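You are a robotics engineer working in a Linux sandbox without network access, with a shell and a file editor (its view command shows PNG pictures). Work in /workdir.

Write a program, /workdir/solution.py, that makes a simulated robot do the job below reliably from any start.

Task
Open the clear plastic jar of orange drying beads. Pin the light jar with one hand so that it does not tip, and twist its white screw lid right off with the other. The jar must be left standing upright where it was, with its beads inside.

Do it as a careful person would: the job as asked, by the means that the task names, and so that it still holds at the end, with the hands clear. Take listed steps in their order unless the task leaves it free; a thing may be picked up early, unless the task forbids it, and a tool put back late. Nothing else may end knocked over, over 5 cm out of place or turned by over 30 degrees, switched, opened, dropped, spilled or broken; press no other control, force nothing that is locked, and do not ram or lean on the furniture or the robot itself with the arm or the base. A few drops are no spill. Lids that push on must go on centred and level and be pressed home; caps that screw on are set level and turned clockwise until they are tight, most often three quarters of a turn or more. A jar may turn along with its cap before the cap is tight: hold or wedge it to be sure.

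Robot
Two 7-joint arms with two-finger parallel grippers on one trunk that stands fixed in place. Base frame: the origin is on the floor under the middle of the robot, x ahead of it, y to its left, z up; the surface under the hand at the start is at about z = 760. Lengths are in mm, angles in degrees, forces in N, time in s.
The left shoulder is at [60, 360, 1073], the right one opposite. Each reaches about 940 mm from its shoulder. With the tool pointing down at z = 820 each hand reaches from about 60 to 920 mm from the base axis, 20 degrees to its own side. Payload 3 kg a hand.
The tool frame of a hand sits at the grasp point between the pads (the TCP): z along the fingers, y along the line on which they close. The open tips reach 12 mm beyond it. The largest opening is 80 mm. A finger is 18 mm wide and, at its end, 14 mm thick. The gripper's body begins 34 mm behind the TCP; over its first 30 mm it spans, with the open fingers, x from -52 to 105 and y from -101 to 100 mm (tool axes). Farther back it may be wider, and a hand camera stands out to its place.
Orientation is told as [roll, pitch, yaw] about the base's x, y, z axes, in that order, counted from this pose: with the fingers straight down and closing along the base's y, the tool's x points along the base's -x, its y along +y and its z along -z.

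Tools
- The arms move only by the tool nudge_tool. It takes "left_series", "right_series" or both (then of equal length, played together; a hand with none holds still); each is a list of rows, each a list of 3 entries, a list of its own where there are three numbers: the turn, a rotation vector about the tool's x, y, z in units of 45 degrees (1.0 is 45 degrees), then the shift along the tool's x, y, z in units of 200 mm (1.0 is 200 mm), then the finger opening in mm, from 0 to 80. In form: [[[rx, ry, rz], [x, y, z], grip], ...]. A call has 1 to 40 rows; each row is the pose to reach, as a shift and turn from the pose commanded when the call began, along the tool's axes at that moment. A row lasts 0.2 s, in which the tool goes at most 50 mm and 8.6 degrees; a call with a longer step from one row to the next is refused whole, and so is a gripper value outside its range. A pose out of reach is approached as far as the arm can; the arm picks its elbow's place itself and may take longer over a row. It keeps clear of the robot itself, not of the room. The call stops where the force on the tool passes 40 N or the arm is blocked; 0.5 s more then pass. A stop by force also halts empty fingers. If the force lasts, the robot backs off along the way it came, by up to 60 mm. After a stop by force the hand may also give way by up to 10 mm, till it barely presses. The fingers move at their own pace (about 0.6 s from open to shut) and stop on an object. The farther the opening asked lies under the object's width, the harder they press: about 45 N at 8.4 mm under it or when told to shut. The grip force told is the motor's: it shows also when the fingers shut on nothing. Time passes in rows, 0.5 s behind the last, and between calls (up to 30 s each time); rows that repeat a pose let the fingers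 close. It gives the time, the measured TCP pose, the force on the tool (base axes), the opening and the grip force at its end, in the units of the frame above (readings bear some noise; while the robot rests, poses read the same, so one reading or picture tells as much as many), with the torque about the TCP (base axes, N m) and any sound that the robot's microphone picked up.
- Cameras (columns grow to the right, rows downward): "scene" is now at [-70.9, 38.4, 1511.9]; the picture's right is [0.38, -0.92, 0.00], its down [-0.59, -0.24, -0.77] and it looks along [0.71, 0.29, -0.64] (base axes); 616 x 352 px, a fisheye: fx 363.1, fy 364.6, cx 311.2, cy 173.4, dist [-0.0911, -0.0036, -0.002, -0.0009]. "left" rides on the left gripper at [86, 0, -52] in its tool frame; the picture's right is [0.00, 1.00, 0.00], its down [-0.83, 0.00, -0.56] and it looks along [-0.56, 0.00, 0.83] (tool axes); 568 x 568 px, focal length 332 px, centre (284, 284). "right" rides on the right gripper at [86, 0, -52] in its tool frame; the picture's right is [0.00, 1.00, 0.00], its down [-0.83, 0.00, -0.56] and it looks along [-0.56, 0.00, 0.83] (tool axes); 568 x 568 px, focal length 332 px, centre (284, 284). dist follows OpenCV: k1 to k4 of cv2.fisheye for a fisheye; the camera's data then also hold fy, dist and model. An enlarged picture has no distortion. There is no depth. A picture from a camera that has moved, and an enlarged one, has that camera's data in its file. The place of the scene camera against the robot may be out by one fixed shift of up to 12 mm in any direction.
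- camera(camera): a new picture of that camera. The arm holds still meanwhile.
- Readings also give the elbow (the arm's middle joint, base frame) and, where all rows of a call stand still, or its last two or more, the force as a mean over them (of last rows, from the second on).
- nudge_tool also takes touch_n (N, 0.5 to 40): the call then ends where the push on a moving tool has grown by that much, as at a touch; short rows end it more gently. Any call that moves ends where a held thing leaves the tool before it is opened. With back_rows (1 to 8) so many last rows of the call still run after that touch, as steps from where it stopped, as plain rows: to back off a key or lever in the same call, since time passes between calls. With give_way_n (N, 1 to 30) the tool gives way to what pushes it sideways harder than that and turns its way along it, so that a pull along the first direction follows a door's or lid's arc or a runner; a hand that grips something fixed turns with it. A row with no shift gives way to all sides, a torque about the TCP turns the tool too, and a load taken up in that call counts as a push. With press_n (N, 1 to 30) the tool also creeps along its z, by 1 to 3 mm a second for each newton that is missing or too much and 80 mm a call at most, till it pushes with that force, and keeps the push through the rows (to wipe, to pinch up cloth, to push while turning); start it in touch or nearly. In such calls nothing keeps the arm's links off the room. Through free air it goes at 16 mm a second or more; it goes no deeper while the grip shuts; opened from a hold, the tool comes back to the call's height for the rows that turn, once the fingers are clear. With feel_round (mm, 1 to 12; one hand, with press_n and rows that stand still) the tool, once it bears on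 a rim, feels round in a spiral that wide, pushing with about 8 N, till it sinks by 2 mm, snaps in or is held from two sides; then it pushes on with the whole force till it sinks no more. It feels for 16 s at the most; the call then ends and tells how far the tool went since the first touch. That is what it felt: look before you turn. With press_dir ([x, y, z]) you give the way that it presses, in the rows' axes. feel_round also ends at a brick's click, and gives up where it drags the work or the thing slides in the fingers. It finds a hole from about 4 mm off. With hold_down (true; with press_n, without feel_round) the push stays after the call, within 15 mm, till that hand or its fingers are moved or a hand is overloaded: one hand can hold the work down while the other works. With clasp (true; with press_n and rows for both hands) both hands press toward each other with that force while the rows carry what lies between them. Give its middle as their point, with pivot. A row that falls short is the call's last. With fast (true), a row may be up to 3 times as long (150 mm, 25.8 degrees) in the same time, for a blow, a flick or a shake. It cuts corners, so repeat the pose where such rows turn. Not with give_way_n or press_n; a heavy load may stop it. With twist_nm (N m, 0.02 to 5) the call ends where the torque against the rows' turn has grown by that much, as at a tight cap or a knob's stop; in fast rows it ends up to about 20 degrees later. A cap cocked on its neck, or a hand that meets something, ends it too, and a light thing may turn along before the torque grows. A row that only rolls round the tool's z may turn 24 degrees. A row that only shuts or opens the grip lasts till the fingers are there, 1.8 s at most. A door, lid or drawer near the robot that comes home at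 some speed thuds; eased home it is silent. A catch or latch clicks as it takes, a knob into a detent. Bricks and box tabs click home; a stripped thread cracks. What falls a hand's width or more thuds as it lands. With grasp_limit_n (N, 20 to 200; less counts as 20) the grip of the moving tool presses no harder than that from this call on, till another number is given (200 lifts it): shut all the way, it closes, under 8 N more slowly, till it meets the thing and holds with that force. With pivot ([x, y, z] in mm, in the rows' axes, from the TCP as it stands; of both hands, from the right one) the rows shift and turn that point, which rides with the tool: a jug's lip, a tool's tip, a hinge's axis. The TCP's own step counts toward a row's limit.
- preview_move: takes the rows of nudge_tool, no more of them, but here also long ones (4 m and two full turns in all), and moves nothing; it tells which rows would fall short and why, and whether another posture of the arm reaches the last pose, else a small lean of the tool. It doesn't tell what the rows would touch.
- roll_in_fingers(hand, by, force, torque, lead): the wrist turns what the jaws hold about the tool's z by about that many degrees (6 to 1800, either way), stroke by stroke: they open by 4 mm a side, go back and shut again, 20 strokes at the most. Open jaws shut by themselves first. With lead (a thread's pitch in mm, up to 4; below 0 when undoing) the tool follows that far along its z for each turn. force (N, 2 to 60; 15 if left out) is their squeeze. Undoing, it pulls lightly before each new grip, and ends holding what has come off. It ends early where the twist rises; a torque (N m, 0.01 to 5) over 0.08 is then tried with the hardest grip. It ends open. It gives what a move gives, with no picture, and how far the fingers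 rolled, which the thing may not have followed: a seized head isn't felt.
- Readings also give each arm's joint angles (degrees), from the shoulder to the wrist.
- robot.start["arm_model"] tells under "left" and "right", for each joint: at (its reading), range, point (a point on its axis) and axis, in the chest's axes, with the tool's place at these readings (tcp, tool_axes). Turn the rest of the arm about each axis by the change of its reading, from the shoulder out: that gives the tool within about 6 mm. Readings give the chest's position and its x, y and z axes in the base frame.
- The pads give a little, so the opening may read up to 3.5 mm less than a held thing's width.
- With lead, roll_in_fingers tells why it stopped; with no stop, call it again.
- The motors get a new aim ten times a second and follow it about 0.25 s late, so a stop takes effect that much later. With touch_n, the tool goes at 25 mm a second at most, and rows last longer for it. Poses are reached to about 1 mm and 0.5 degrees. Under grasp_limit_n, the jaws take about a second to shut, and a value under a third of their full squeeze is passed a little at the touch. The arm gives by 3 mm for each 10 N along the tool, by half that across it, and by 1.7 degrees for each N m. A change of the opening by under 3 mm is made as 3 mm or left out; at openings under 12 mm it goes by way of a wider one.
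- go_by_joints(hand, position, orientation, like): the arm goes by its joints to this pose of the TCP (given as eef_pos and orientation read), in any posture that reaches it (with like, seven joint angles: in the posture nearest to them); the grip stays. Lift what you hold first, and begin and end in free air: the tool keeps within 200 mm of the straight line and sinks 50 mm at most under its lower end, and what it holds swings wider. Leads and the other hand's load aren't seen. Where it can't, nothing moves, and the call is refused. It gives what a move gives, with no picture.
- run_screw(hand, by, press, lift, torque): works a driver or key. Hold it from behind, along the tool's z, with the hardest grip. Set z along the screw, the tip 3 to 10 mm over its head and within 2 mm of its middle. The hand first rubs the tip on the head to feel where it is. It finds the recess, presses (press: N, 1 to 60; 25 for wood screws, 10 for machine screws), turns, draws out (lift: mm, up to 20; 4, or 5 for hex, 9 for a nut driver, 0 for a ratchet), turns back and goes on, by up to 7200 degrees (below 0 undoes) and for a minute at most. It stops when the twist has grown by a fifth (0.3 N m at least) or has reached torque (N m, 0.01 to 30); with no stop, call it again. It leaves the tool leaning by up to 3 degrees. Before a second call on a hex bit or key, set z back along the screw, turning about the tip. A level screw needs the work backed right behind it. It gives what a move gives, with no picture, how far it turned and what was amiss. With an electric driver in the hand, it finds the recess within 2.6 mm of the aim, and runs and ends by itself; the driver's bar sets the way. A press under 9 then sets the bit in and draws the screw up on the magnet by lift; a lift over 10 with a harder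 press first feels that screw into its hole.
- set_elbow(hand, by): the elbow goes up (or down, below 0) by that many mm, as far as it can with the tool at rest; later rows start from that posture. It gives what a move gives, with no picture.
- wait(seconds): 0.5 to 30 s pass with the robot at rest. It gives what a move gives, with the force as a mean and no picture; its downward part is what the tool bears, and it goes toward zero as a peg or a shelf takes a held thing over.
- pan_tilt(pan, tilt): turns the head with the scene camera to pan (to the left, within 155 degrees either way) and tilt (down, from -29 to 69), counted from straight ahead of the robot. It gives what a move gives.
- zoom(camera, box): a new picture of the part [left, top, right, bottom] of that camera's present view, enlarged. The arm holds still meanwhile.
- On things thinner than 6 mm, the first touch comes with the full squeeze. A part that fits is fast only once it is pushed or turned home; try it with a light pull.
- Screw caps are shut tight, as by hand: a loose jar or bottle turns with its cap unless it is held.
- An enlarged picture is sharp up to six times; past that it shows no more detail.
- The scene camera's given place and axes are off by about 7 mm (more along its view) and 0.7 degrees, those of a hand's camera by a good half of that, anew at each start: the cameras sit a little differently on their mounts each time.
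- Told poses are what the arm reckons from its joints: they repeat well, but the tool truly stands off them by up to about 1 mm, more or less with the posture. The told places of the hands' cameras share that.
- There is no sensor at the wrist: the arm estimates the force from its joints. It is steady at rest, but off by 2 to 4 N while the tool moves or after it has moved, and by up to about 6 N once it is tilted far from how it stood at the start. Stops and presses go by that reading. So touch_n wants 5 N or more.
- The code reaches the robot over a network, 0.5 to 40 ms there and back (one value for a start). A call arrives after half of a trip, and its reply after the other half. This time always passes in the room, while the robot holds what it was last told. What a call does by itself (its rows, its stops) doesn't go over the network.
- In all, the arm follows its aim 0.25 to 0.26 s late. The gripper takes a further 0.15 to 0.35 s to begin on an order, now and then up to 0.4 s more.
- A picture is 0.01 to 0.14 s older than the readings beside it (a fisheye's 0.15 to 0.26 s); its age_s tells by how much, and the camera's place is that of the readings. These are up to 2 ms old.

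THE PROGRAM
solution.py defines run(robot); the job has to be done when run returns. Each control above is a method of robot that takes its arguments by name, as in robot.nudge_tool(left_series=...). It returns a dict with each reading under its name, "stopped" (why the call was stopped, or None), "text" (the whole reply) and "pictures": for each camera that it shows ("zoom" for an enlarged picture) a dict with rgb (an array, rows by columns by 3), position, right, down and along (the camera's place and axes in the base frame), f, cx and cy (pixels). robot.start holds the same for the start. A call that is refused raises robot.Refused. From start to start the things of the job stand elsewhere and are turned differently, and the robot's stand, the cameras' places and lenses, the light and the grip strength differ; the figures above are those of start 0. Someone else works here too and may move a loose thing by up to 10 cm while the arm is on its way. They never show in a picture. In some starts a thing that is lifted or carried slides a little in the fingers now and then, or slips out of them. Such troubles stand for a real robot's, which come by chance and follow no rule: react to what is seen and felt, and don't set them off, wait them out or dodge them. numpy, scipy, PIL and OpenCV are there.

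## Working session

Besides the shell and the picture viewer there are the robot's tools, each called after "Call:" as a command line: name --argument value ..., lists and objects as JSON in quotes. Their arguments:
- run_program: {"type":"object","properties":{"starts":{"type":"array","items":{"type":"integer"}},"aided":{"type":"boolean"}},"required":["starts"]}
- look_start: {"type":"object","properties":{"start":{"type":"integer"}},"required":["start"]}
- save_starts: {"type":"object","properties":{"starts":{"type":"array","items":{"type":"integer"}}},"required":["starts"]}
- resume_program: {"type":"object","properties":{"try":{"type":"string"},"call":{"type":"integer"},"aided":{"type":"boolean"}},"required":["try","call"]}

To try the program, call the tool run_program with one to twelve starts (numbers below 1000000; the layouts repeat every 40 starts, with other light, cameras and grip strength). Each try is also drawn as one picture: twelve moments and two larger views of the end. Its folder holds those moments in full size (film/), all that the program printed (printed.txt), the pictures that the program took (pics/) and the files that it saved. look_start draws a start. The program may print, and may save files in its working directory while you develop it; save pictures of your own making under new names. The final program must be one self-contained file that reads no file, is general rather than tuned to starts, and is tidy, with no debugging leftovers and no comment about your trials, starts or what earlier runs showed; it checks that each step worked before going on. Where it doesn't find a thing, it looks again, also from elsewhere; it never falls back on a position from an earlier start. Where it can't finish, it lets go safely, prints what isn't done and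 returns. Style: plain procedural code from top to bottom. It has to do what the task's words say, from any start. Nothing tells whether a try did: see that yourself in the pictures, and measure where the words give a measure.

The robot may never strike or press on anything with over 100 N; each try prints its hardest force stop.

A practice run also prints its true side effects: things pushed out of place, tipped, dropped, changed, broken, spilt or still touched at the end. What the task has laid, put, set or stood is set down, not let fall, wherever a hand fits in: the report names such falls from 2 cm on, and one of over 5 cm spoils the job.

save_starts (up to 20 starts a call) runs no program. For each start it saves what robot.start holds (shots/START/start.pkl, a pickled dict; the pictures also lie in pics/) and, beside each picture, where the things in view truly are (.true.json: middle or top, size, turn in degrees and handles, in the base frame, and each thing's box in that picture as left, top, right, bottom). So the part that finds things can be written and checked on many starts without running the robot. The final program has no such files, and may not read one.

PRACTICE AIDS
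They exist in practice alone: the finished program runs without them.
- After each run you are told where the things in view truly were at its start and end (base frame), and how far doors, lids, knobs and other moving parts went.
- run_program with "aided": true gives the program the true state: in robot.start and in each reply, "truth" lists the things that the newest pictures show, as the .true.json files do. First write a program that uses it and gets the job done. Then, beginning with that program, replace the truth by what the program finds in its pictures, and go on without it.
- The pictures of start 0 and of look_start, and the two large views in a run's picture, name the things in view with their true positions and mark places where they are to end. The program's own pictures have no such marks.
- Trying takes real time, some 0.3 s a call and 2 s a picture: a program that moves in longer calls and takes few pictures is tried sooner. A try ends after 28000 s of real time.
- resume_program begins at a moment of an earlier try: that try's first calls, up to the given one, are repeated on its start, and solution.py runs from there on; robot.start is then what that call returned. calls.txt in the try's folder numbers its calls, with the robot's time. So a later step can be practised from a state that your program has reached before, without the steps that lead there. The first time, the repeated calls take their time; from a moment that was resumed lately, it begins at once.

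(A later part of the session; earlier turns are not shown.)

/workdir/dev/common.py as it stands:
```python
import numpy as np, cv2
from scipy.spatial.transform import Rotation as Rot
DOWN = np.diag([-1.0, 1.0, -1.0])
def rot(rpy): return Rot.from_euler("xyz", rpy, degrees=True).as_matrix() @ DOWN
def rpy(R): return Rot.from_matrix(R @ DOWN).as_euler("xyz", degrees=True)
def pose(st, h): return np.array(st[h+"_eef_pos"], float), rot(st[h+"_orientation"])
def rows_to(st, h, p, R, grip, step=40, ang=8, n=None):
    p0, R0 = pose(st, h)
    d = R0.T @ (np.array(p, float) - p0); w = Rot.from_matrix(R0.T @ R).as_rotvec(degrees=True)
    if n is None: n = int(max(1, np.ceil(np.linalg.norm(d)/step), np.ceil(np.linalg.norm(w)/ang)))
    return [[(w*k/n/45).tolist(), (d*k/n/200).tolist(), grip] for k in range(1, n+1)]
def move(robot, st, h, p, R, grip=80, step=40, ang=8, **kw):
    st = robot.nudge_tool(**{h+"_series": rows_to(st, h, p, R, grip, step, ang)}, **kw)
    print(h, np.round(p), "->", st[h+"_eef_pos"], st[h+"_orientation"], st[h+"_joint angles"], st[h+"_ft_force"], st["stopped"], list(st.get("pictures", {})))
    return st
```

View /tmp/a.png

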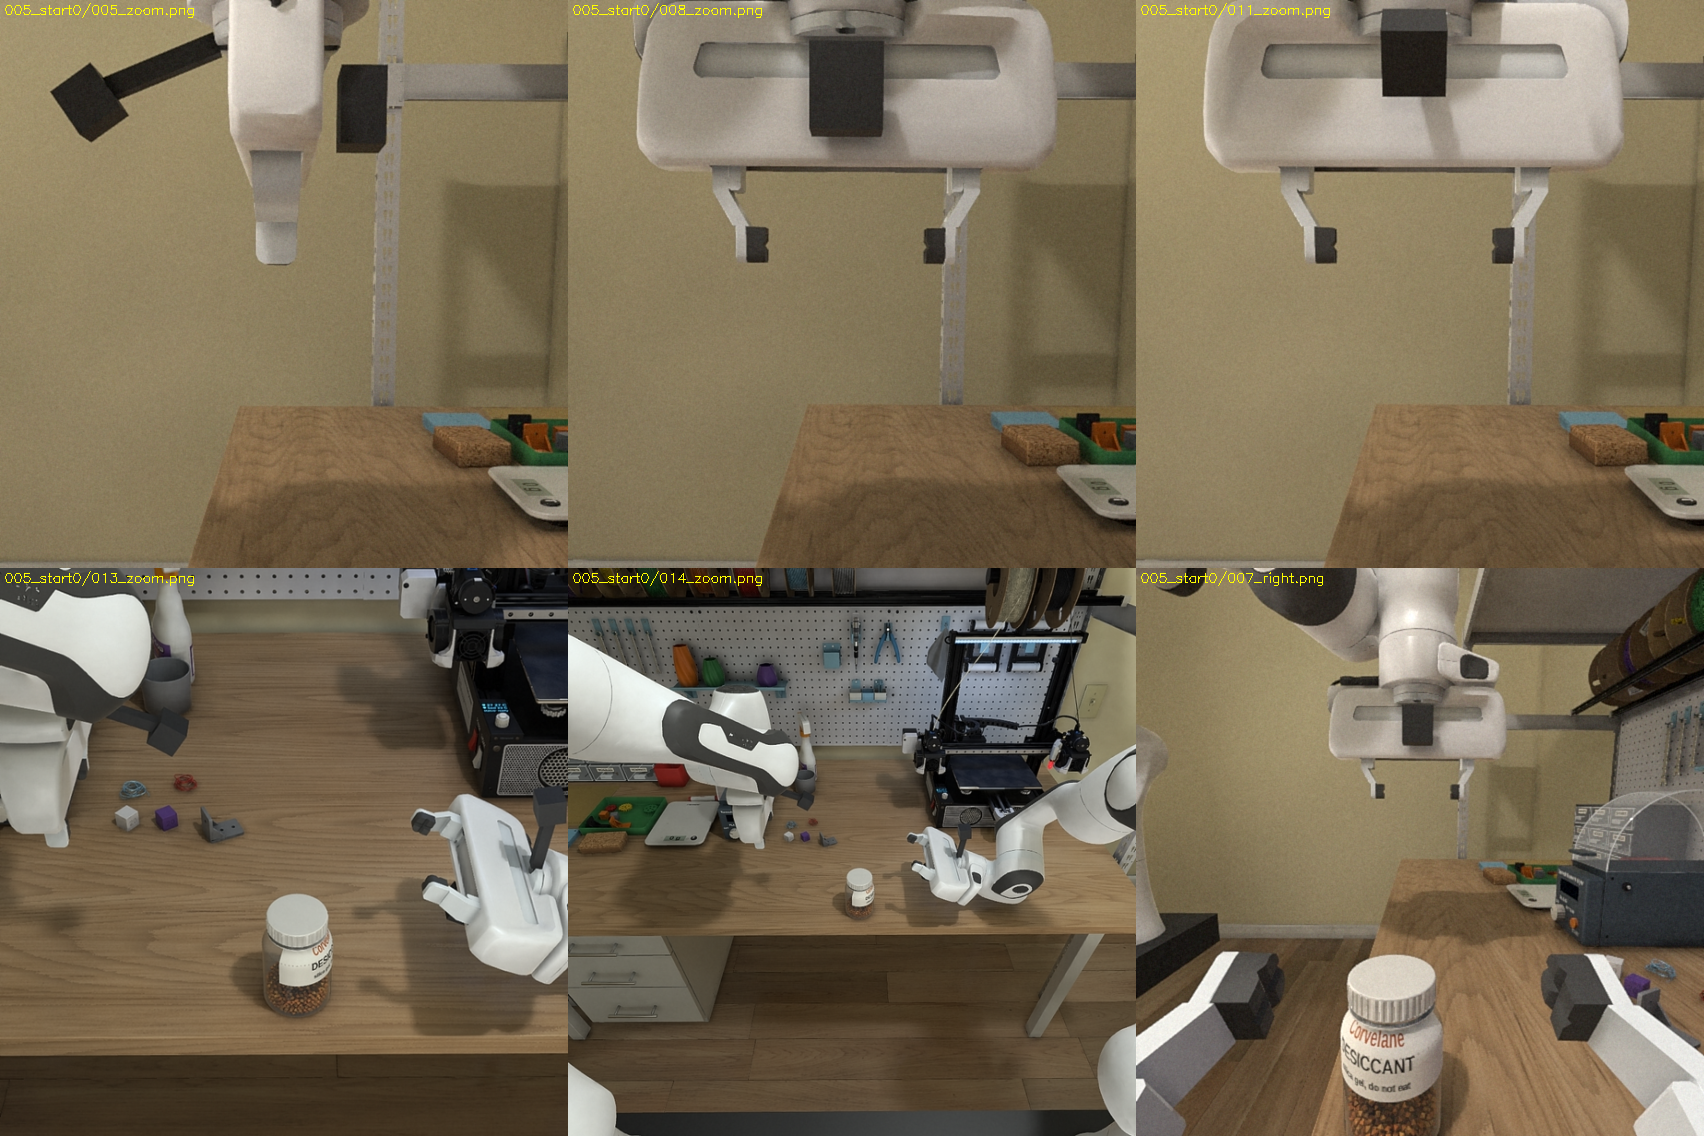

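```bash
cd /workdir; ls runs/005_start0/pics/; python3 - <<'E'
import cv2,glob,numpy as np
fs=sorted(glob.glob('/workdir/runs/005_start0/pics/*right.png'))[1:]
ims=[cv2.resize(cv2.imread(f)[0:260,150:410],None,fx=3,fy=3,interpolation=cv2.INTER_CUBIC) for f in fs]
cv2.imwrite('/tmp/a.png',np.hstack(ims))
E
```

```text
000_left.json
000_left.png
000_right.json
000_right.png
000_scene.json
000_scene.png
004_right.json
004_right.png
005_zoom.json
005_zoom.png
007_right.json
007_right.png
008_zoom.json
008_zoom.png
011_zoom.json
011_zoom.png
013_zoom.json
013_zoom.png
014_zoom.json
014_zoom.png
```

View /tmp/a.png

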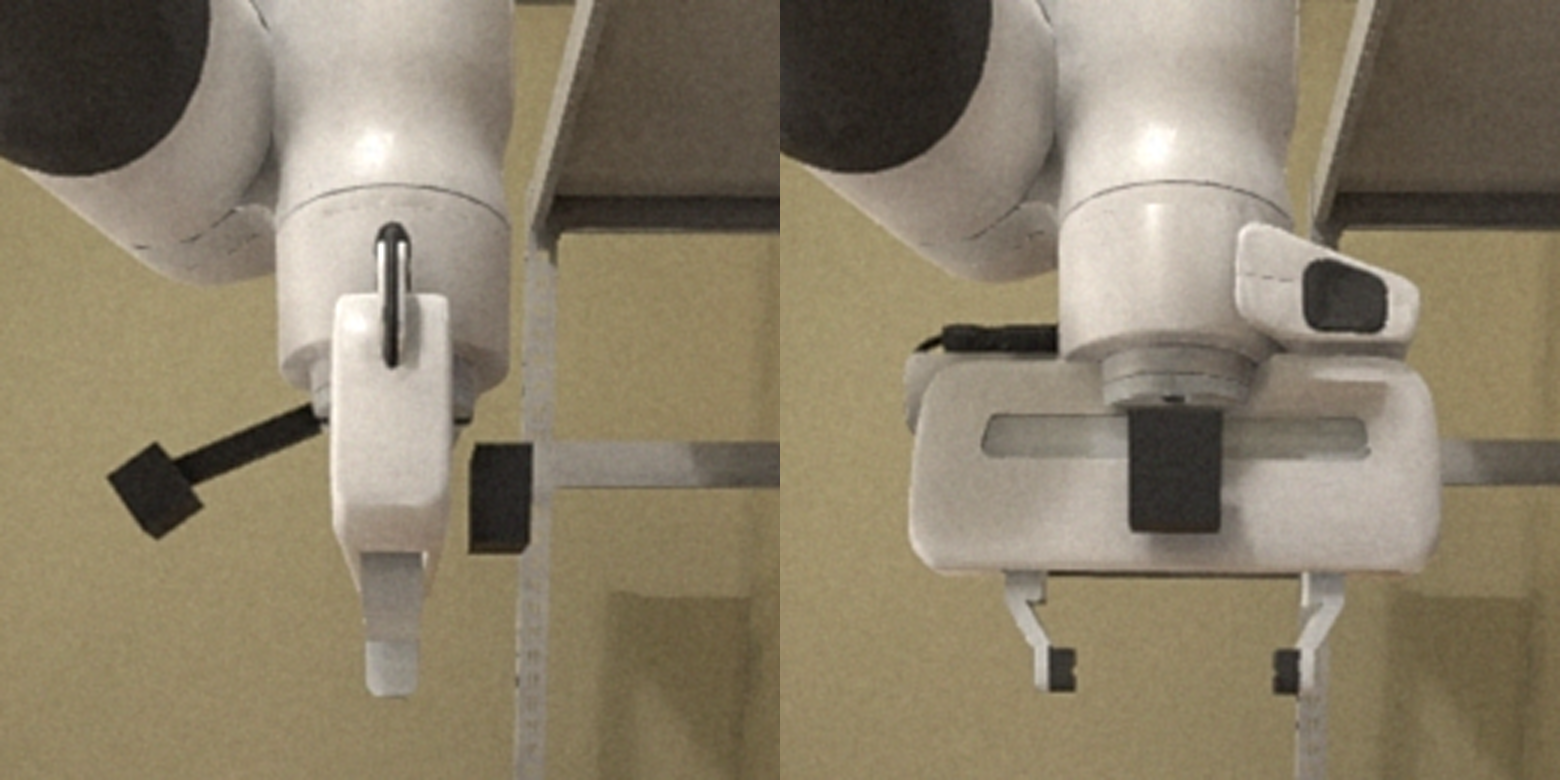

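```bash
cd /workdir; cat > dev/geom.py <<'E'
import numpy as np, pickle
from scipy.spatial import cKDTree
from scipy.spatial.transform import Rotation as Rot
from common import *
def prism(poly, y0, y1, step=2.0):
    # poly in (x, behind); surface points in tool frame
    pts=[]
    poly=np.array(poly,float)
    for a,b in zip(poly,np.roll(poly,-1,0)):
        n=int(np.linalg.norm(b-a)/step)+1
        for t in np.linspace(0,1,n+1):
            p=a+(b-a)*t
            for y in np.linspace(y0,y1,int((y1-y0)/step)+2): pts.append([p[0],y,-p[1]])
    return np.array(pts)
def hand(open_):
    h=open_/2
    P=[prism([(-16,34),(16,34),(20,49),(22,110),(-22,110),(-20,49)],-103,103),
       prism([(72,60),(93,46),(109,71),(90,86)],-15,15),
       prism([(28,92),(28,100),(82,76),(78,68)],-8,8),
       prism([(-28,42),(-52,42),(-52,84),(-28,84)],-15,15)]
    for s in (1,-1):
        a,b=sorted([s*h,s*(h+14)]); P.append(prism([(-9,-12),(9,-12),(9,8),(-9,8)],a,b))
        a,b=sorted([s*(h+10),s*(h+26)]); P.append(prism([(-10,8),(10,8),(10,34),(-10,34)],a,b))
    return np.vstack(P)
if __name__=="__main__":
    for th,zh,d in [(0,818,5),(4,816,6),(4,822,6)]:
        Rh=rot([0,90-th,0]); ph=np.array([d,0,zh])   # holder stands on +x side, points to -x
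        H=hand(68)@Rh.T+ph; tree=cKDTree(H)
        print('holder',th,zh,'lowest',H[:,2].min().round(1),'palm',np.hypot(*H[(np.abs(H[:,1])<25)&(H[:,2]<850)][:,:2].T).min().round(1))
        for cam in ('out','in'):
            for al in (0,15,20,25,30,40):
                row=[]
                for phi in (0,20,30,40,50,60,70):
                    R=rot([0,-al,0]) if cam=='out' else rot([0,al,180])
                    R=Rot.from_euler('z',phi,degrees=True).as_matrix()@R
                    p=np.array([0,0,867.0])-3*R[:,2]
                    L=hand(80)@R.T+p
                    row.append(tree.query(L)[0].min())
                print(cam,al,np.round(row))
E
cd dev; python3 geom.py
```

```text
holder 0 818 lowest 766.0 palm 39.0
out 0 [1. 0. 0. 6. 3. 0. 0.]
out 15 [18. 16. 16. 18. 15.  7.  1.]
out 20 [24. 22. 22. 22. 19. 10.  1.]
out 25 [28. 27. 26. 22. 20. 14.  5.]
out 30 [28. 27. 25. 22. 20. 18.  9.]
out 40 [27. 26. 24. 21. 19. 18. 11.]
in 0 [ 1.  1. 10. 11.  3.  0.  0.]
in 15 [11. 11. 16. 24. 15.  7.  1.]
in 20 [19. 18. 21. 23. 19. 10.  1.]
in 25 [27. 26. 26. 22. 20. 14.  5.]
in 30 [28. 27. 25. 22. 20. 18.  9.]
in 40 [27. 26. 24. 21. 19. 18. 11.]
holder 4 816 lowest 767.1 palm 38.8
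out 0 [1. 0. 0. 3. 0. 0. 0.]
out 15 [14. 12. 12. 13. 12.  4.  0.]
out 20 [19. 17. 17. 18. 16.  8.  0.]
out 25 [25. 23. 22. 22. 19. 12.  3.]
out 30 [30. 28. 25. 21. 19. 15.  7.]
out 40 [30. 27. 24. 21. 18. 17. 11.]
in 0 [2. 2. 8. 7. 0. 0. 0.]
in 15 [11. 10. 13. 19. 12.  4.  0.]
in 20 [15. 15. 17. 23. 16.  8.  0.]
in 25 [22. 21. 22. 22. 19. 12.  3.]
in 30 [29. 28. 25. 21. 19. 15.  7.]
in 40 [30. 27. 24. 21. 18. 17. 11.]
holder 4 822 lowest 773.1 palm 38.8
out 0 [0. 0. 1. 5. 1. 0. 0.]
out 15 [ 9.  7.  7.  9. 12.  4.  0.]
out 20 [15. 13. 13. 14. 15.  8.  1.]
out 25 [21. 18. 18. 16. 14. 12.  4.]
out 30 [24. 22. 20. 16. 13. 12.  9.]
out 40 [24. 21. 19. 15. 13. 11.  9.]
in 0 [0. 0. 9. 5. 1. 0. 0.]
in 15 [ 5.  5.  9. 18. 12.  4.  0.]
in 20 [ 9.  9. 12. 17. 15.  8.  1.]
in 25 [16. 16. 17. 16. 14. 12.  4.]
in 30 [24. 22. 20. 16. 13. 12.  9.]
in 40 [24. 21. 19. 15. 13. 11.  9.]
```

```bash
cd /workdir; cat > dev/kin.py <<'E'
import numpy as np, pickle
from scipy.spatial.transform import Rotation as Rot
from common import *
st0=pickle.load(open('/workdir/shots/0/start.pkl','rb'))
def fk(m,q):
    R=np.eye(3); t=np.array([0,0,1073.]); ax=[];pt=[]
    for a,p,dq in zip(np.array(m['axis']),np.array(m['point']),np.radians(np.array(q)-m['at'])):
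        ax.append(R@a); pt.append(R@p+t)
        J=Rot.from_rotvec(a*dq).as_matrix()
        t=t+R@(p-J@p); R=R@J
    return R@np.array(m['tcp'])+t, R@np.array(m['tool_axes']).T, np.array(ax), np.array(pt)
def ik(m,p,R,q0,it=80):
    q=np.array(q0,float); lo,hi=np.array(m['range']).T
    for i in range(it):
        pp,RR,ax,pt=fk(m,q)
        e=np.r_[(p-pp)/300,Rot.from_matrix(R@RR.T).as_rotvec()]
        if np.linalg.norm(e)<1e-3: return q,True
        J=np.vstack([np.cross(ax,pp-pt).T/300,ax.T])
        dq=J.T@np.linalg.solve(J@J.T+0.003*np.eye(6),e)
        dq*=min(1,0.3/np.abs(dq).max())
        q=np.clip(q+np.degrees(dq),lo,hi)
    return q,False
if __name__=="__main__":
    m=st0['arm_model']['left']
    np.set_printoptions(suppress=True,linewidth=200)
    for jx,jy in [(520,0),(545,250),(600,-170),(680,0),(680,250),(780,-200),(820,0),(820,200),(900,0)]:
        print('jar',jx,jy)
        for az in (90,105,120,135,150):   # side of the jar on which the holder stands
            R=rot([0,88,az]); p=np.array([jx,jy,818.])-5*R[:,2]
            q,ok=ik(m,p,R,[-10,40,10,110,100,90,20])
            _,_,ax,pt=fk(m,q)
            q2,ok2=ik(m,p-110*R[:,2],R,q)
            print('  az',az,ok,np.round(q),'wrist',np.round(pt[4]),'elbow',np.round(pt[3]),'pre',ok2,np.round(q2))
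E
cd dev; python3 kin.py
```

```text
jar 520 0
  az 90 True [  4.  43.  15. 121. 102.  74.  14.] wrist [499. 209. 911.] elbow [ 332.  318. 1249.] pre True [ -3.  40.   9. 126.  91.  82.  14.]
  az 105 True [  3.  41.  19. 128. 120.  71.   5.] wrist [459. 200. 913.] elbow [ 324.  320. 1262.] pre True [ -5.  35.  13. 139. 109.  79.   4.]
  az 120 True [  2.  40.  23. 133. 140.  72.  -5.] wrist [422. 185. 913.] elbow [ 319.  318. 1268.] pre True [ -5.  33.  18. 148. 130.  81.  -6.]
  az 135 True [  3.  40.  27. 137. 160.  76. -14.] wrist [387. 162. 911.] elbow [ 317.  311. 1268.] pre True [ -3.  34.  24. 155. 154.  88. -14.]
  az 150 True [-24.  61.  50. 138. 164.  79. -42.] wrist [368. 156. 890.] elbow [ 363.  423. 1178.] pre True [-29.  58.  48. 156. 159.  92. -44.]
jar 545 250
  az 90 True [-12.  43.  -0. 120.  78.  92.  17.] wrist [519. 459. 909.] elbow [ 328.  418. 1250.] pre True [-19.  45.  -6. 113.  69. 100.  19.]
  az 105 True [-14.  38.   2. 129.  92.  86.  12.] wrist [473. 447. 911.] elbow [ 314.  419. 1269.] pre True [-21.  38.  -6. 128.  80.  94.  12.]
  az 120 True [-15.  35.   5. 138. 108.  83.   6.] wrist [433. 426. 913.] elbow [ 303.  419. 1283.] pre True [-23.  33.  -4. 142.  94.  90.   5.]
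  az 135 True [-16.  33.   9. 145. 126.  83.  -1.] wrist [398. 398. 913.] elbow [ 296.  415. 1292.] pre True [-24.  30.  -1. 153. 111.  90.  -3.]
  az 150 True [-16.  33.  14. 150. 146.  85.  -7.] wrist [369. 364. 913.] elbow [ 294.  407. 1296.] pre True [-22.  29.   5. 163. 132.  94. -11.]
jar 600 -170
  az 90 True [ 18.  59.  19.  88. 106.  61.  26.] wrist [561.  39. 904.] elbow [ 348.  238. 1167.] pre True [  9.  52.  16. 102. 101.  69.  23.]
  az 105 True [ 17.  56.  22.  95. 126.  54.  12.] wrist [528.  27. 911.] elbow [ 342.  239. 1185.] pre True [  8.  47.  21. 114. 122.  64.   9.]
  az 120 True [ 17.  55.  25.  99. 148.  54.  -3.] wrist [500.  13. 913.] elbow [ 338.  236. 1193.] pre True [  9.  44.  25. 122. 146.  65.  -5.]
  az 135 False [  6.  62.  41. 101. 164.  55. -28.] wrist [481.   7. 903.] elbow [ 362.  275. 1164.] pre True [ -4.  53.  42. 126. 163.  68. -28.]
  az 150 True [-11.  89.  64. 102. 164.  64. -62.] wrist [457.   2. 867.] elbow [ 385.  346. 1042.] pre True [-21.  87.  61. 125. 161.  77. -64.]
jar 680 0
  az 90 True [ 6. 58. 11. 89. 94. 74. 32.] wrist [633. 209. 900.] elbow [ 368.  312. 1171.] pre True [-2. 55.  7. 94. 88. 82. 31.]
  az 105 True [  5.  53.  14.  99. 111.  66.  22.] wrist [594. 193. 907.] elbow [ 358.  312. 1198.] pre True [ -3.  47.  10. 111. 105.  74.  20.]
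  az 120 True [  5.  51.  18. 105. 130.  61.  10.] wrist [563. 173. 912.] elbow [ 351.  310. 1213.] pre True [ -4.  42.  15. 122. 125.  70.   8.]
  az 135 True [  5.  49.  21. 109. 151.  60.  -3.] wrist [535. 151. 913.] elbow [ 346.  306. 1221.] pre True [ -2.  40.  20. 130. 148.  71.  -4.]
  az 150 False [-13.  60.  42. 111. 164.  61. -30.] wrist [521. 142. 902.] elbow [ 369.  375. 1179.] pre True [-22.  52.  44. 133. 162.  73. -30.]
jar 680 250
  az 90 True [-11.  56.   1.  92.  80.  93.  32.] wrist [634. 459. 900.] elbow [ 363.  415. 1181.] pre True [-18.  59.  -3.  84.  75. 102.  34.]
  az 105 True [-11.  50.   3. 105.  93.  84.  26.] wrist [589. 442. 905.] elbow [ 350.  413. 1215.] pre True [-18.  49.  -3. 105.  86.  92.  26.]
  az 120 True [-12.  45.   5. 114. 109.  77.  18.] wrist [552. 417. 909.] elbow [ 337.  410. 1238.] pre True [-19.  41.  -0. 121. 100.  85.  17.]
  az 135 True [-12.  42.   9. 121. 127.  73.  10.] wrist [522. 387. 912.] elbow [ 328.  405. 1253.] pre True [-19.  36.   4. 134. 118.  81.   8.]
  az 150 True [-12.  40.  13. 126. 147.  72.   1.] wrist [499. 353. 913.] elbow [ 324.  398. 1262.] pre True [-18.  33.   9. 143. 139.  82.  -1.]
jar 780 -200
  az 90 False [ 32.  98. -14.  15. 116.  63.  66.] wrist [655.  16. 873.] elbow [326. 217. 948.] pre False [ 22.  99. -14.  12. 110.  72.  67.]
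  az 105 False [ 40.  99. -50.  17. 160.  51.  64.] wrist [640. -18. 888.] elbow [332. 211. 971.] pre False [  37.  -99. -126.    6.  -78.   45. -209.]
  az 120 False [ 36.  91.  -1.  25. 133.  33.  42.] wrist [624. -48. 890.] elbow [315. 176. 984.] pre True [ -2.  71.  44.  80. 120.  36.   3.]
  az 135 False [ 39.  89.  -4.  26. 164.  24.  18.] wrist [612. -71. 909.] elbow [311. 165. 997.] pre False [ -60.   89. -103.    6.   39.   48.  119.]
  az 150 False [ 24.  96.  52.  26. 164.  25. -38.] wrist [625. -48. 895.] elbow [316. 174. 991.] pre False [ 164.   33.   97.    6.  129.  -33. -209.]
jar 820 0
  az 90 False [ 9. 97. 17. 19. 76. 75. 65.] wrist [731. 212. 866.] elbow [356. 287. 956.] pre False [ 3. 99. 11.  7. 78. 86. 69.]
  az 105 True [ 10.  74.   9.  57. 102.  63.  44.] wrist [707. 187. 889.] elbow [ 379.  289. 1079.] pre True [  1.  64.   7.  77. 100.  71.  37.]
  az 120 True [ 10.  68.  12.  69. 120.  52.  29.] wrist [678. 159. 902.] elbow [ 375.  286. 1118.] pre True [  0.  55.  12.  93. 118.  62.  22.]
  az 135 True [ 10.  65.  16.  74. 141.  46.  12.] wrist [659. 134. 911.] elbow [ 371.  281. 1134.] pre True [  1.  51.  16. 103. 141.  58.   6.]
  az 150 True [  8.  65.  21.  76. 164.  44.  -9.] wrist [646. 116. 912.] elbow [ 371.  285. 1137.] pre True [ -1.  51.  24. 108. 164.  60. -12.]
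jar 820 200
  az 90 True [-5. 86.  3. 37. 83. 92. 57.] wrist [746. 410. 874.] elbow [ 380.  385. 1014.] pre False [-20.  98.  38.  20.  44.  95.  66.]
  az 105 True [-5. 69.  4. 68. 95. 78. 43.] wrist [708. 387. 890.] elbow [ 384.  381. 1112.] pre True [-12.  65.   0.  74.  91.  87.  41.]
  az 120 True [ -4.  61.   6.  82. 110.  67.  32.] wrist [674. 358. 900.] elbow [ 376.  375. 1154.] pre True [-12.  54.   3.  95. 105.  76.  29.]
  az 135 True [ -4.  57.   9.  90. 128.  59.  21.] wrist [650. 326. 908.] elbow [ 369.  369. 1179.] pre True [-12.  47.   7. 109. 124.  69.  17.]
  az 150 True [ -4.  55.  13.  94. 148.  55.   7.] wrist [634. 295. 913.] elbow [ 365.  362. 1191.] pre True [-11.  43.  12. 118. 146.  67.   4.]
jar 900 0
  az 90 False [ 4. 86. 25. 37. 68. 68. 60.] wrist [739. 213. 896.] elbow [ 378.  305. 1021.] pre False [-17.  97.  74.  37.  11.  67.  71.]
  az 105 False [ 29.  96. -62.  29. 164.  72.  68.] wrist [735. 181. 903.] elbow [366. 272. 999.] pre True [ 26.  97. -61.  41. 161.  87.  66.]
  az 120 False [ 33.  97. -54.  32. 164.  57.  63.] wrist [715. 146. 868.] elbow [355. 249. 988.] pre True [ 44.  83. -53.  75. 163.  82.  57.]
  az 135 False [ 28.  92. -25.  26. 153.  36.  47.] wrist [705. 103. 885.] elbow [353. 245. 986.] pre True [  1.  61.  18.  82. 134.  49.  14.]
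  az 150 False [ 24.  89.  -4.  26. 164.  24.  17.] wrist [703.  83. 910.] elbow [352. 234. 997.] pre False [ 17.  99. -13.   6.  93.  -5.  99.]
```

```bash
cd /workdir; cat > dev/vis0.py <<'E'
import numpy as np, cv2, pickle, json
def project(pic, P):
    d=np.asarray(P,float)-pic['position']
    x,y,z=d@pic['right'],d@pic['down'],d@pic['along']
    z=np.maximum(z,1e-6); a,b=x/z,y/z
    if pic.get('model')=='fisheye':
        r=np.hypot(a,b)+1e-9; t=np.arctan(r); k=pic['dist']
        s=t*(1+k[0]*t**2+k[1]*t**4+k[2]*t**6+k[3]*t**8)/r; a,b=a*s,b*s
    return np.stack([pic['f']*a+pic['cx'],pic.get('fy',pic['f'])*b+pic['cy']],-1)
def rect(pic,z,x0,x1,y0,y1,res):
    X,Y=np.meshgrid(np.arange(x1,x0,-res),np.arange(y1,y0,-res),indexing='ij')
    uv=project(pic,np.stack([X,Y,np.full_like(X,z,dtype=float)],-1)).astype(np.float32)-0.5
    return cv2.remap(pic['rgb'],uv[...,0],uv[...,1],cv2.INTER_LINEAR)
def load(s):
    d=pickle.load(open(f'/workdir/shots/{s}/start.pkl','rb')); T={}
    for c in ['scene','left','right']:
        for t in json.load(open(f'/workdir/shots/{s}/pics/000_{c}.true.json'))['things']: T[t['name']]=t
    return d,T
E
cd dev; python3 - <<'E'
from vis0 import *
ims=[]
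for s in [0,4,7,12,6,36]:
    d,T=load(s)
    im=rect(d['pictures']['scene'],760,400,1100,-550,550,2.0).copy()
    for x in range(400,1100,100): cv2.line(im,(0,(1100-x)//2),(550,(1100-x)//2),(0,255,255),1); cv2.putText(im,str(x),(0,(1100-x)//2),0,0.4,(255,255,0))
    for y in range(-500,550,100): cv2.line(im,((550-y)//2,0),((550-y)//2,350),(0,255,255),1); cv2.putText(im,str(y),((550-y)//2,12),0,0.4,(255,255,0))
    ims.append(im); print(s,T.get('dryer dial',{}).get('centre'))
cv2.imwrite('/tmp/a.png',np.vstack([np.hstack(ims[i:i+3]) for i in (0,3)])[...,::-1])
for s in range(40):
    d,T=load(s)
    for n in ['filament dryer','dryer lid','print bed','build sheet','printer gantry','printed bracket']:
        if n in T and s<14: print(s,n,{k:v for k,v in T[n].items() if k in('centre','size','foot_top_z')},T.get('dryer dial',{}).get('centre'))
E
```

```text
0 [847.0, 359.0, 793.0]
4 [847.0, 309.0, 793.0]
7 [847.0, 309.0, 793.0]
12 [847.0, 359.0, 793.0]
6 [847.0, 359.0, 793.0]
36 [847.0, 309.0, 793.0]
4 filament dryer {'centre': [991.0, 290.0, 821.0], 'size': [112.0, 272.0, 122.0], 'foot_top_z': [760.0, 882.0]} [847.0, 309.0, 793.0]
4 dryer lid {'centre': [1002.0, 290.0, 949.0]} [847.0, 309.0, 793.0]
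4 printed bracket {'centre': [845.0, 40.0, 778.0], 'size': [44.0, 30.0, 36.0], 'foot_top_z': [760.0, 796.0]} [847.0, 309.0, 793.0]
5 printed bracket {'centre': [845.0, 90.0, 778.0], 'size': [44.0, 30.0, 36.0], 'foot_top_z': [760.0, 796.0]} [847.0, 359.0, 793.0]
6 printed bracket {'centre': [845.0, 90.0, 778.0], 'size': [44.0, 30.0, 36.0], 'foot_top_z': [760.0, 796.0]} [847.0, 359.0, 793.0]
7 printed bracket {'centre': [845.0, 40.0, 778.0], 'size': [44.0, 30.0, 36.0], 'foot_top_z': [760.0, 796.0]} [847.0, 309.0, 793.0]
8 printed bracket {'centre': [895.0, 40.0, 778.0], 'size': [44.0, 30.0, 36.0], 'foot_top_z': [760.0, 796.0]} [897.0, 309.0, 793.0]
9 printed bracket {'centre': [895.0, 40.0, 778.0], 'size': [44.0, 30.0, 36.0], 'foot_top_z': [760.0, 796.0]} [897.0, 309.0, 793.0]
11 printed bracket {'centre': [845.0, 90.0, 778.0], 'size': [44.0, 30.0, 36.0], 'foot_top_z': [760.0, 796.0]} None
12 filament dryer {'centre': [991.0, 340.0, 821.0], 'size': [112.0, 272.0, 122.0], 'foot_top_z': [760.0, 882.0]} [847.0, 359.0, 793.0]
12 dryer lid {'centre': [1002.0, 340.0, 949.0]} [847.0, 359.0, 793.0]
12 printed bracket {'centre': [845.0, 90.0, 778.0], 'size': [44.0, 30.0, 36.0], 'foot_top_z': [760.0, 796.0]} [847.0, 359.0, 793.0]
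13 printed bracket {'centre': [895.0, 40.0, 778.0], 'size': [44.0, 30.0, 36.0], 'foot_top_z': [760.0, 796.0]} [897.0, 309.0, 793.0]
```

View /tmp/a.png

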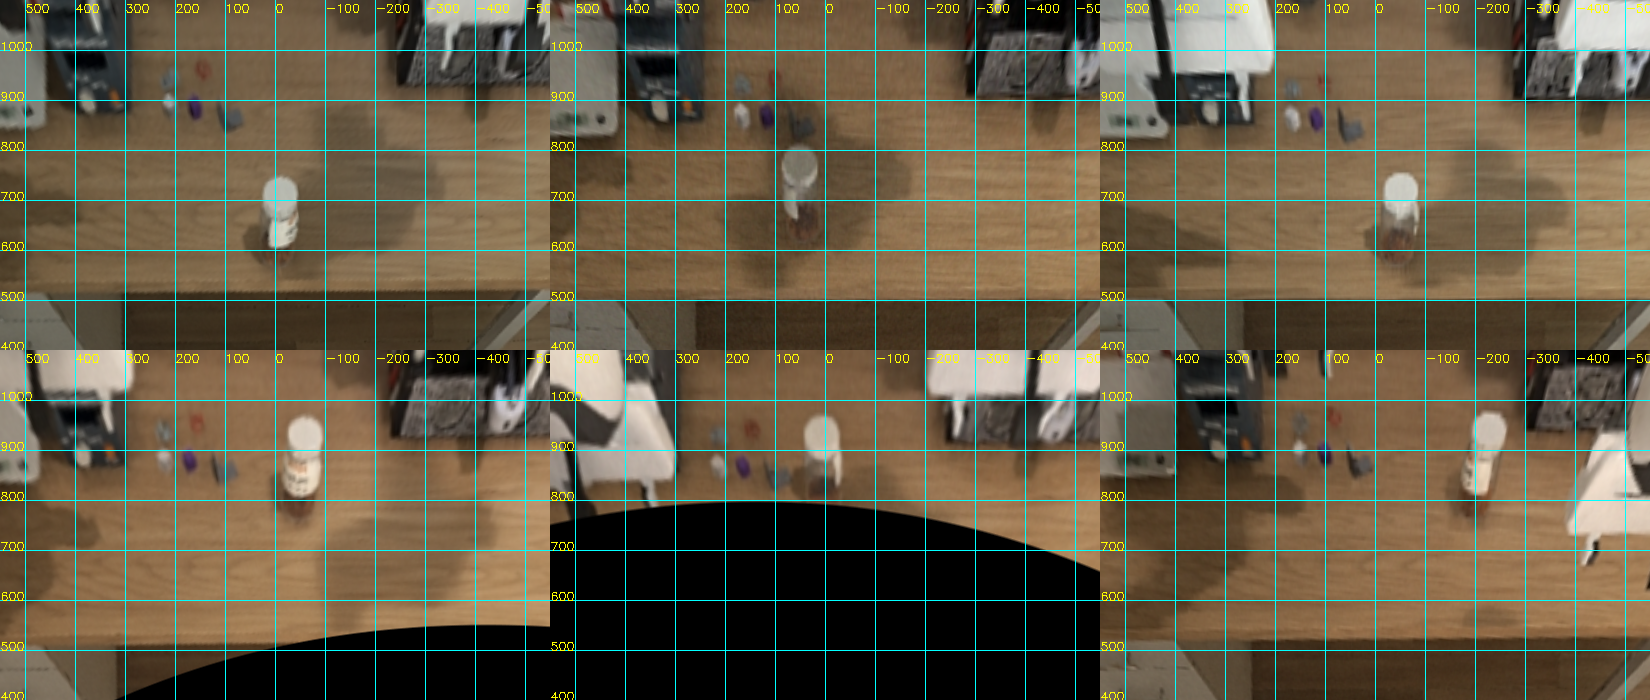

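```bash
cd /workdir; cat dev/common.py > solution.py; cat >> solution.py <<'E'
def path(robot, st, h, poses, grip, **kw):
    p0, R0 = pose(st, h)
    rows = [[(Rot.from_matrix(R0.T @ R).as_rotvec(degrees=True)/45).tolist(), (R0.T @ (p-p0)/200).tolist(), grip] for p, R in poses]
    return robot.nudge_tool(**{h+"_series": rows}, **kw)
def show(tag, st):
    print(tag, st["time"], "stop", st["stopped"], *[f"\n   {h} {st[h+'_eef_pos']} {st[h+'_orientation']} F{st[h+'_ft_force']} T{st[h+'_ft_torque']} w{st[h+'_grip_width']} g{st[h+'_finger_force']}" for h in ("left","right")])
    known=("time","left_","right_","chest","head")
    for l in st["text"].split("\n"):
        if not l.startswith(known): print("   >>", l)
def shut(robot, h, grip, **kw):
    return robot.nudge_tool(**{h+"_series": [[[0,0,0],[0,0,0],grip]]*3}, **kw)
def run(robot):
    st = robot.start
    print(type(st["truth"]), str(st["truth"])[:300])
    jar = np.array([585., 2, 0])
    robot.pan_tilt(pan=0, tilt=45)
    def lidpose(lam, z):
        R = rot([0,-30,lam-180]); return jar+[0,0,z]-3*R[:,2], R
    az=105
    Rh = rot([0,88,az]); ph = jar+[0,0,819]-5*Rh[:,2]
    st = move(robot, st, "right", *lidpose(-120, 980))
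    st = robot.go_by_joints(hand="left", position=(ph-100*Rh[:,2]+[0,0,150]).tolist(), orientation=rpy(Rh).tolist(), like=[-3,30,10,120,105,75,20]); show("joints", st); print(st["left_joint angles"])
    st = move(robot, st, "left", ph-100*Rh[:,2], Rh, step=25)
    robot.camera(camera="left"); robot.camera(camera="right")
    st = move(robot, st, "left", ph, Rh, step=12); show("at jar", st)
    robot.camera(camera="left")
    st = shut(robot, "left", 0, grasp_limit_n=35); show("held", st)
    robot.camera(camera="left"); robot.camera(camera="right")
    z=866.5
    st = move(robot, st, "right", *lidpose(-120, z), step=15); show("at lid", st)
    for k in range(8):
        s0 = st
        st = shut(robot, "right", 0, grasp_limit_n=35); show("grip", st)
        if k==0:
            robot.camera(camera="left"); robot.camera(camera="right"); robot.zoom(camera="scene", box=[258,110,358,210])
        for a in (-120,-104,-72):
            b={-120:-104,-104:-72,-72:-32}[a]
            p0,R0=lidpose(a,z); fake={"right_eef_pos":p0,"right_orientation":rpy(R0)}
            st = path(robot, fake, "right", [lidpose(l,z) for l in np.arange(a+8,b+1,8)], 0); show(f"turn {k} {b}", st)
        if k==0: robot.zoom(camera="scene", box=[258,110,358,210])
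        p0,R0=lidpose(-32,z); fake={"right_eef_pos":p0,"right_orientation":rpy(R0)}
        st = path(robot, fake, "right", [lidpose(-32,z+4)]*3, 0); show("pull", st)
        robot.camera(camera="left")
        p0,R0=lidpose(-32,z+4); fake={"right_eef_pos":p0,"right_orientation":rpy(R0)}
        st = path(robot, fake, "right", [lidpose(-32,z)]*2, 0)
        st = shut(robot, "right", 72); show("open", st)
        st = path(robot, st, "right", [lidpose(l,z) for l in np.arange(-40,-121,-8)], 72)
E
```

```text
(no output)
```

Call:
run_program --starts '[0]' --aided true

```text
start 0: the program ran to its end; ended at 119 s after 88 calls; force stops 0; side effects: bead jar is still touched; picture: runs/006_start0/film.png
truly, at the start (base frame, mm): desiccant jar middle [585.0, 2.0, 814.0], turned -20.0 degrees; lid middle [585.0, 2.0, 864.0], turned -20.0 degrees; left hot end fan middle [926.0, -200.0, 970.0], turned to 0.0 degrees (shut 0.0, open 360.0); printer start button middle [929.0, -250.0, 869.0], slid to -0.0 (shut 0.0, open 2.0); menu knob middle [929.0, -250.0, 865.0], turned to 0.0 degrees (shut 0.0, open 280.0); front left levelling wheel middle [940.0, -313.0, 875.0], turned to 0.0 degrees (shut -1080.0, open 1080.0); left print head middle [970.0, -200.0, 980.0], slid to 0.0 (shut 0.0, open 290.0); light bar switch middle [942.0, -232.0, 803.0], turned to 13.0 degrees (shut -13.0, open 13.0); white filament middle [963.0, -283.0, 1228.0]; left head cable middle [1021.0, -249.0, 1041.0]; dryer start key middle [852.0, 307.0, 793.0], slid to -0.0 (shut 0.0, open 2.0); dryer dial middle [847.0, 359.0, 793.0], turned to 0.0 degrees (shut 0.0, open 120.0); test cube middle [860.0, 208.0, 770.0], turned -39.0 degrees
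truly, at the end (base frame, mm): desiccant jar middle [584.0, 1.0, 816.0], turned -21.0 degrees; lid middle [586.0, 2.0, 869.0], turned -32.0 degrees; printed bracket middle [845.0, 90.0, 778.0], turned -66.0 degrees; test cube middle [860.0, 160.0, 770.0], turned -56.0 degrees; test cube middle [860.0, 208.0, 770.0], turned -39.0 degrees; failed print middle [940.0, 145.0, 767.0], turned -90.0 degrees; failed print middle [925.0, 210.0, 767.0], turned -90.0 degrees; light bar switch middle [942.0, -232.0, 803.0], turned to 13.0 degrees (shut -13.0, open 13.0); dryer dial middle [847.0, 359.0, 793.0], turned to 0.0 degrees (shut 0.0, open 120.0); left print head middle [970.0, -200.0, 980.0], slid to 0.0 (shut 0.0, open 290.0)
truly, parts that move: left hot end fan turns from 0 (shut) to 360 (open) degrees: 0 at the start, 0 to 0 on the way, 0 at the end; printer start button slides from 0 (shut) to 2 (open) mm: -0 at the start, -0 to -0 on the way, -0 at the end; menu knob turns from 0 (shut) to 280 (open) degrees: 0 at the start, 0 to 0 on the way, 0 at the end; front left levelling wheel turns from -1080 (shut) to 1080 (open) degrees: 0 at the start, 0 to 0 on the way, 0 at the end; left print head slides from 0 (shut) to 290 (open) mm: 0 at the start, 0 to 0 on the way, 0 at the end; light bar switch turns from -13 (shut) to 13 (open) degrees: 13 at the start, 13 to 13 on the way, 13 at the end; dryer start key slides from 0 (shut) to 2 (open) mm: -0 at the start, -0 to -0 on the way, -0 at the end; dryer dial turns from 0 (shut) to 120 (open) degrees: 0 at the start, 0 to 0 on the way, 0 at the end
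2.8] T[-0.12, -0.13, -0.26] w57.3 g30.7
   >> right joints allow a turn about the tool's z of: [250.0, -120.0]
pull 100.8 stop None 
   left [584.2, 7.4, 819.2] [14.6, 87.7, 119.9] F[3.3, -2.3, -0.8] T[-0.02, -0.42, 0.39] w66.7 g30.8 
   right [587.7, 0.8, 871.8] [0.5, -30.0, 148.1] F[-4.9, -1.9, -0.6] T[-0.18, -0.16, -0.37] w57.3 g30.8
   >> right joints allow a turn about the tool's z of: [250.0, -120.0]
open 104.1 stop None 
   left [583.3, 7.1, 818.8] [8.0, 87.7, 113.2] F[-1.1, -3.2, -1.4] T[-0.12, -0.6, 0.42] w67.1 g31.6 
   right [587.1, 1.1, 868.6] [0.4, -29.9, 148.0] F[-1.1, -1.0, -0.2] T[-0.24, -0.09, -0.31] w72.5 g0.1
   >> right joints allow a turn about the tool's z of: [250.0, -120.0]
grip 108.7 stop None 
   left [583.3, 7.1, 818.8] [8.4, 87.7, 113.6] F[-1.0, -2.6, -1.9] T[-0.12, -0.67, 0.41] w67.1 g31.6 
   right [586.0, 0.8, 869.0] [0.0, -30.3, 60.1] F[0.4, -0.8, -0.1] T[0.08, 0.14, -0.09] w57.3 g31.3
   >> right joints allow a turn about the tool's z of: [200.0, -230.0]
turn 7 -104 109.6 stop None 
   left [583.3, 6.7, 818.9] [8.4, 87.7, 113.5] F[-1.3, -2.6, -1.5] T[-0.07, -0.62, 0.43] w67.1 g31.4 
   right [586.0, 0.4, 869.3] [-0.2, -30.2, 76.1] F[-0.8, 0.5, 1.1] T[-0.27, 0.1, -0.2] w57.3 g32.2
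   >> right joints allow a turn about the tool's z of: [210.0, -200.0]
turn 7 -72 111.0 stop None 
   left [583.7, 6.9, 818.6] [10.3, 87.7, 115.5] F[0.3, -2.7, -2.3] T[-0.32, -0.62, 0.39] w67.1 g32.1 
   right [586.8, 0.7, 869.2] [-0.1, -30.0, 108.1] F[-2.5, 0.2, -0.2] T[-0.08, 0.13, -0.39] w57.3 g31.5
   >> right joints allow a turn about the tool's z of: [230.0, -160.0]
turn 7 -32 112.5 stop None 
   left [584.0, 7.0, 818.3] [11.7, 87.6, 116.9] F[1.2, -3.3, -1.0] T[-0.04, -0.5, 0.62] w67.1 g31.1 
   right [587.5, 1.5, 869.1] [0.1, -30.2, 148.0] F[-4.2, -1.0, 2.3] T[-0.14, 0.1, -0.4] w57.3 g31.3
   >> right joints allow a turn about the tool's z of: [250.0, -120.0]
pull 113.6 stop None 
   left [583.4, 6.9, 818.9] [10.1, 87.7, 115.2] F[0.1, -1.6, -1.2] T[-0.04, -0.56, 0.51] w67.1 g31.7 
   right [587.3, 1.1, 872.5] [0.1, -30.0, 147.9] F[-1.9, -0.5, -1.5] T[-0.27, 0.08, -0.36] w57.3 g31.4
   >> right joints allow a turn about the tool's z of: [250.0, -120.0]
open 116.0 stop None 
   left [583.4, 7.1, 818.7] [8.1, 87.7, 113.3] F[-1.0, -2.5, -1.6] T[-0.11, -0.61, 0.53] w66.7 g30.6 
   right [587.7, 1.1, 868.8] [0.0, -30.1, 147.9] F[0.1, -0.7, 1.2] T[-0.16, 0.08, -0.21] w71.8 g0.0
   >> right joints allow a turn about the tool's z of: [250.0, -120.0]
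```

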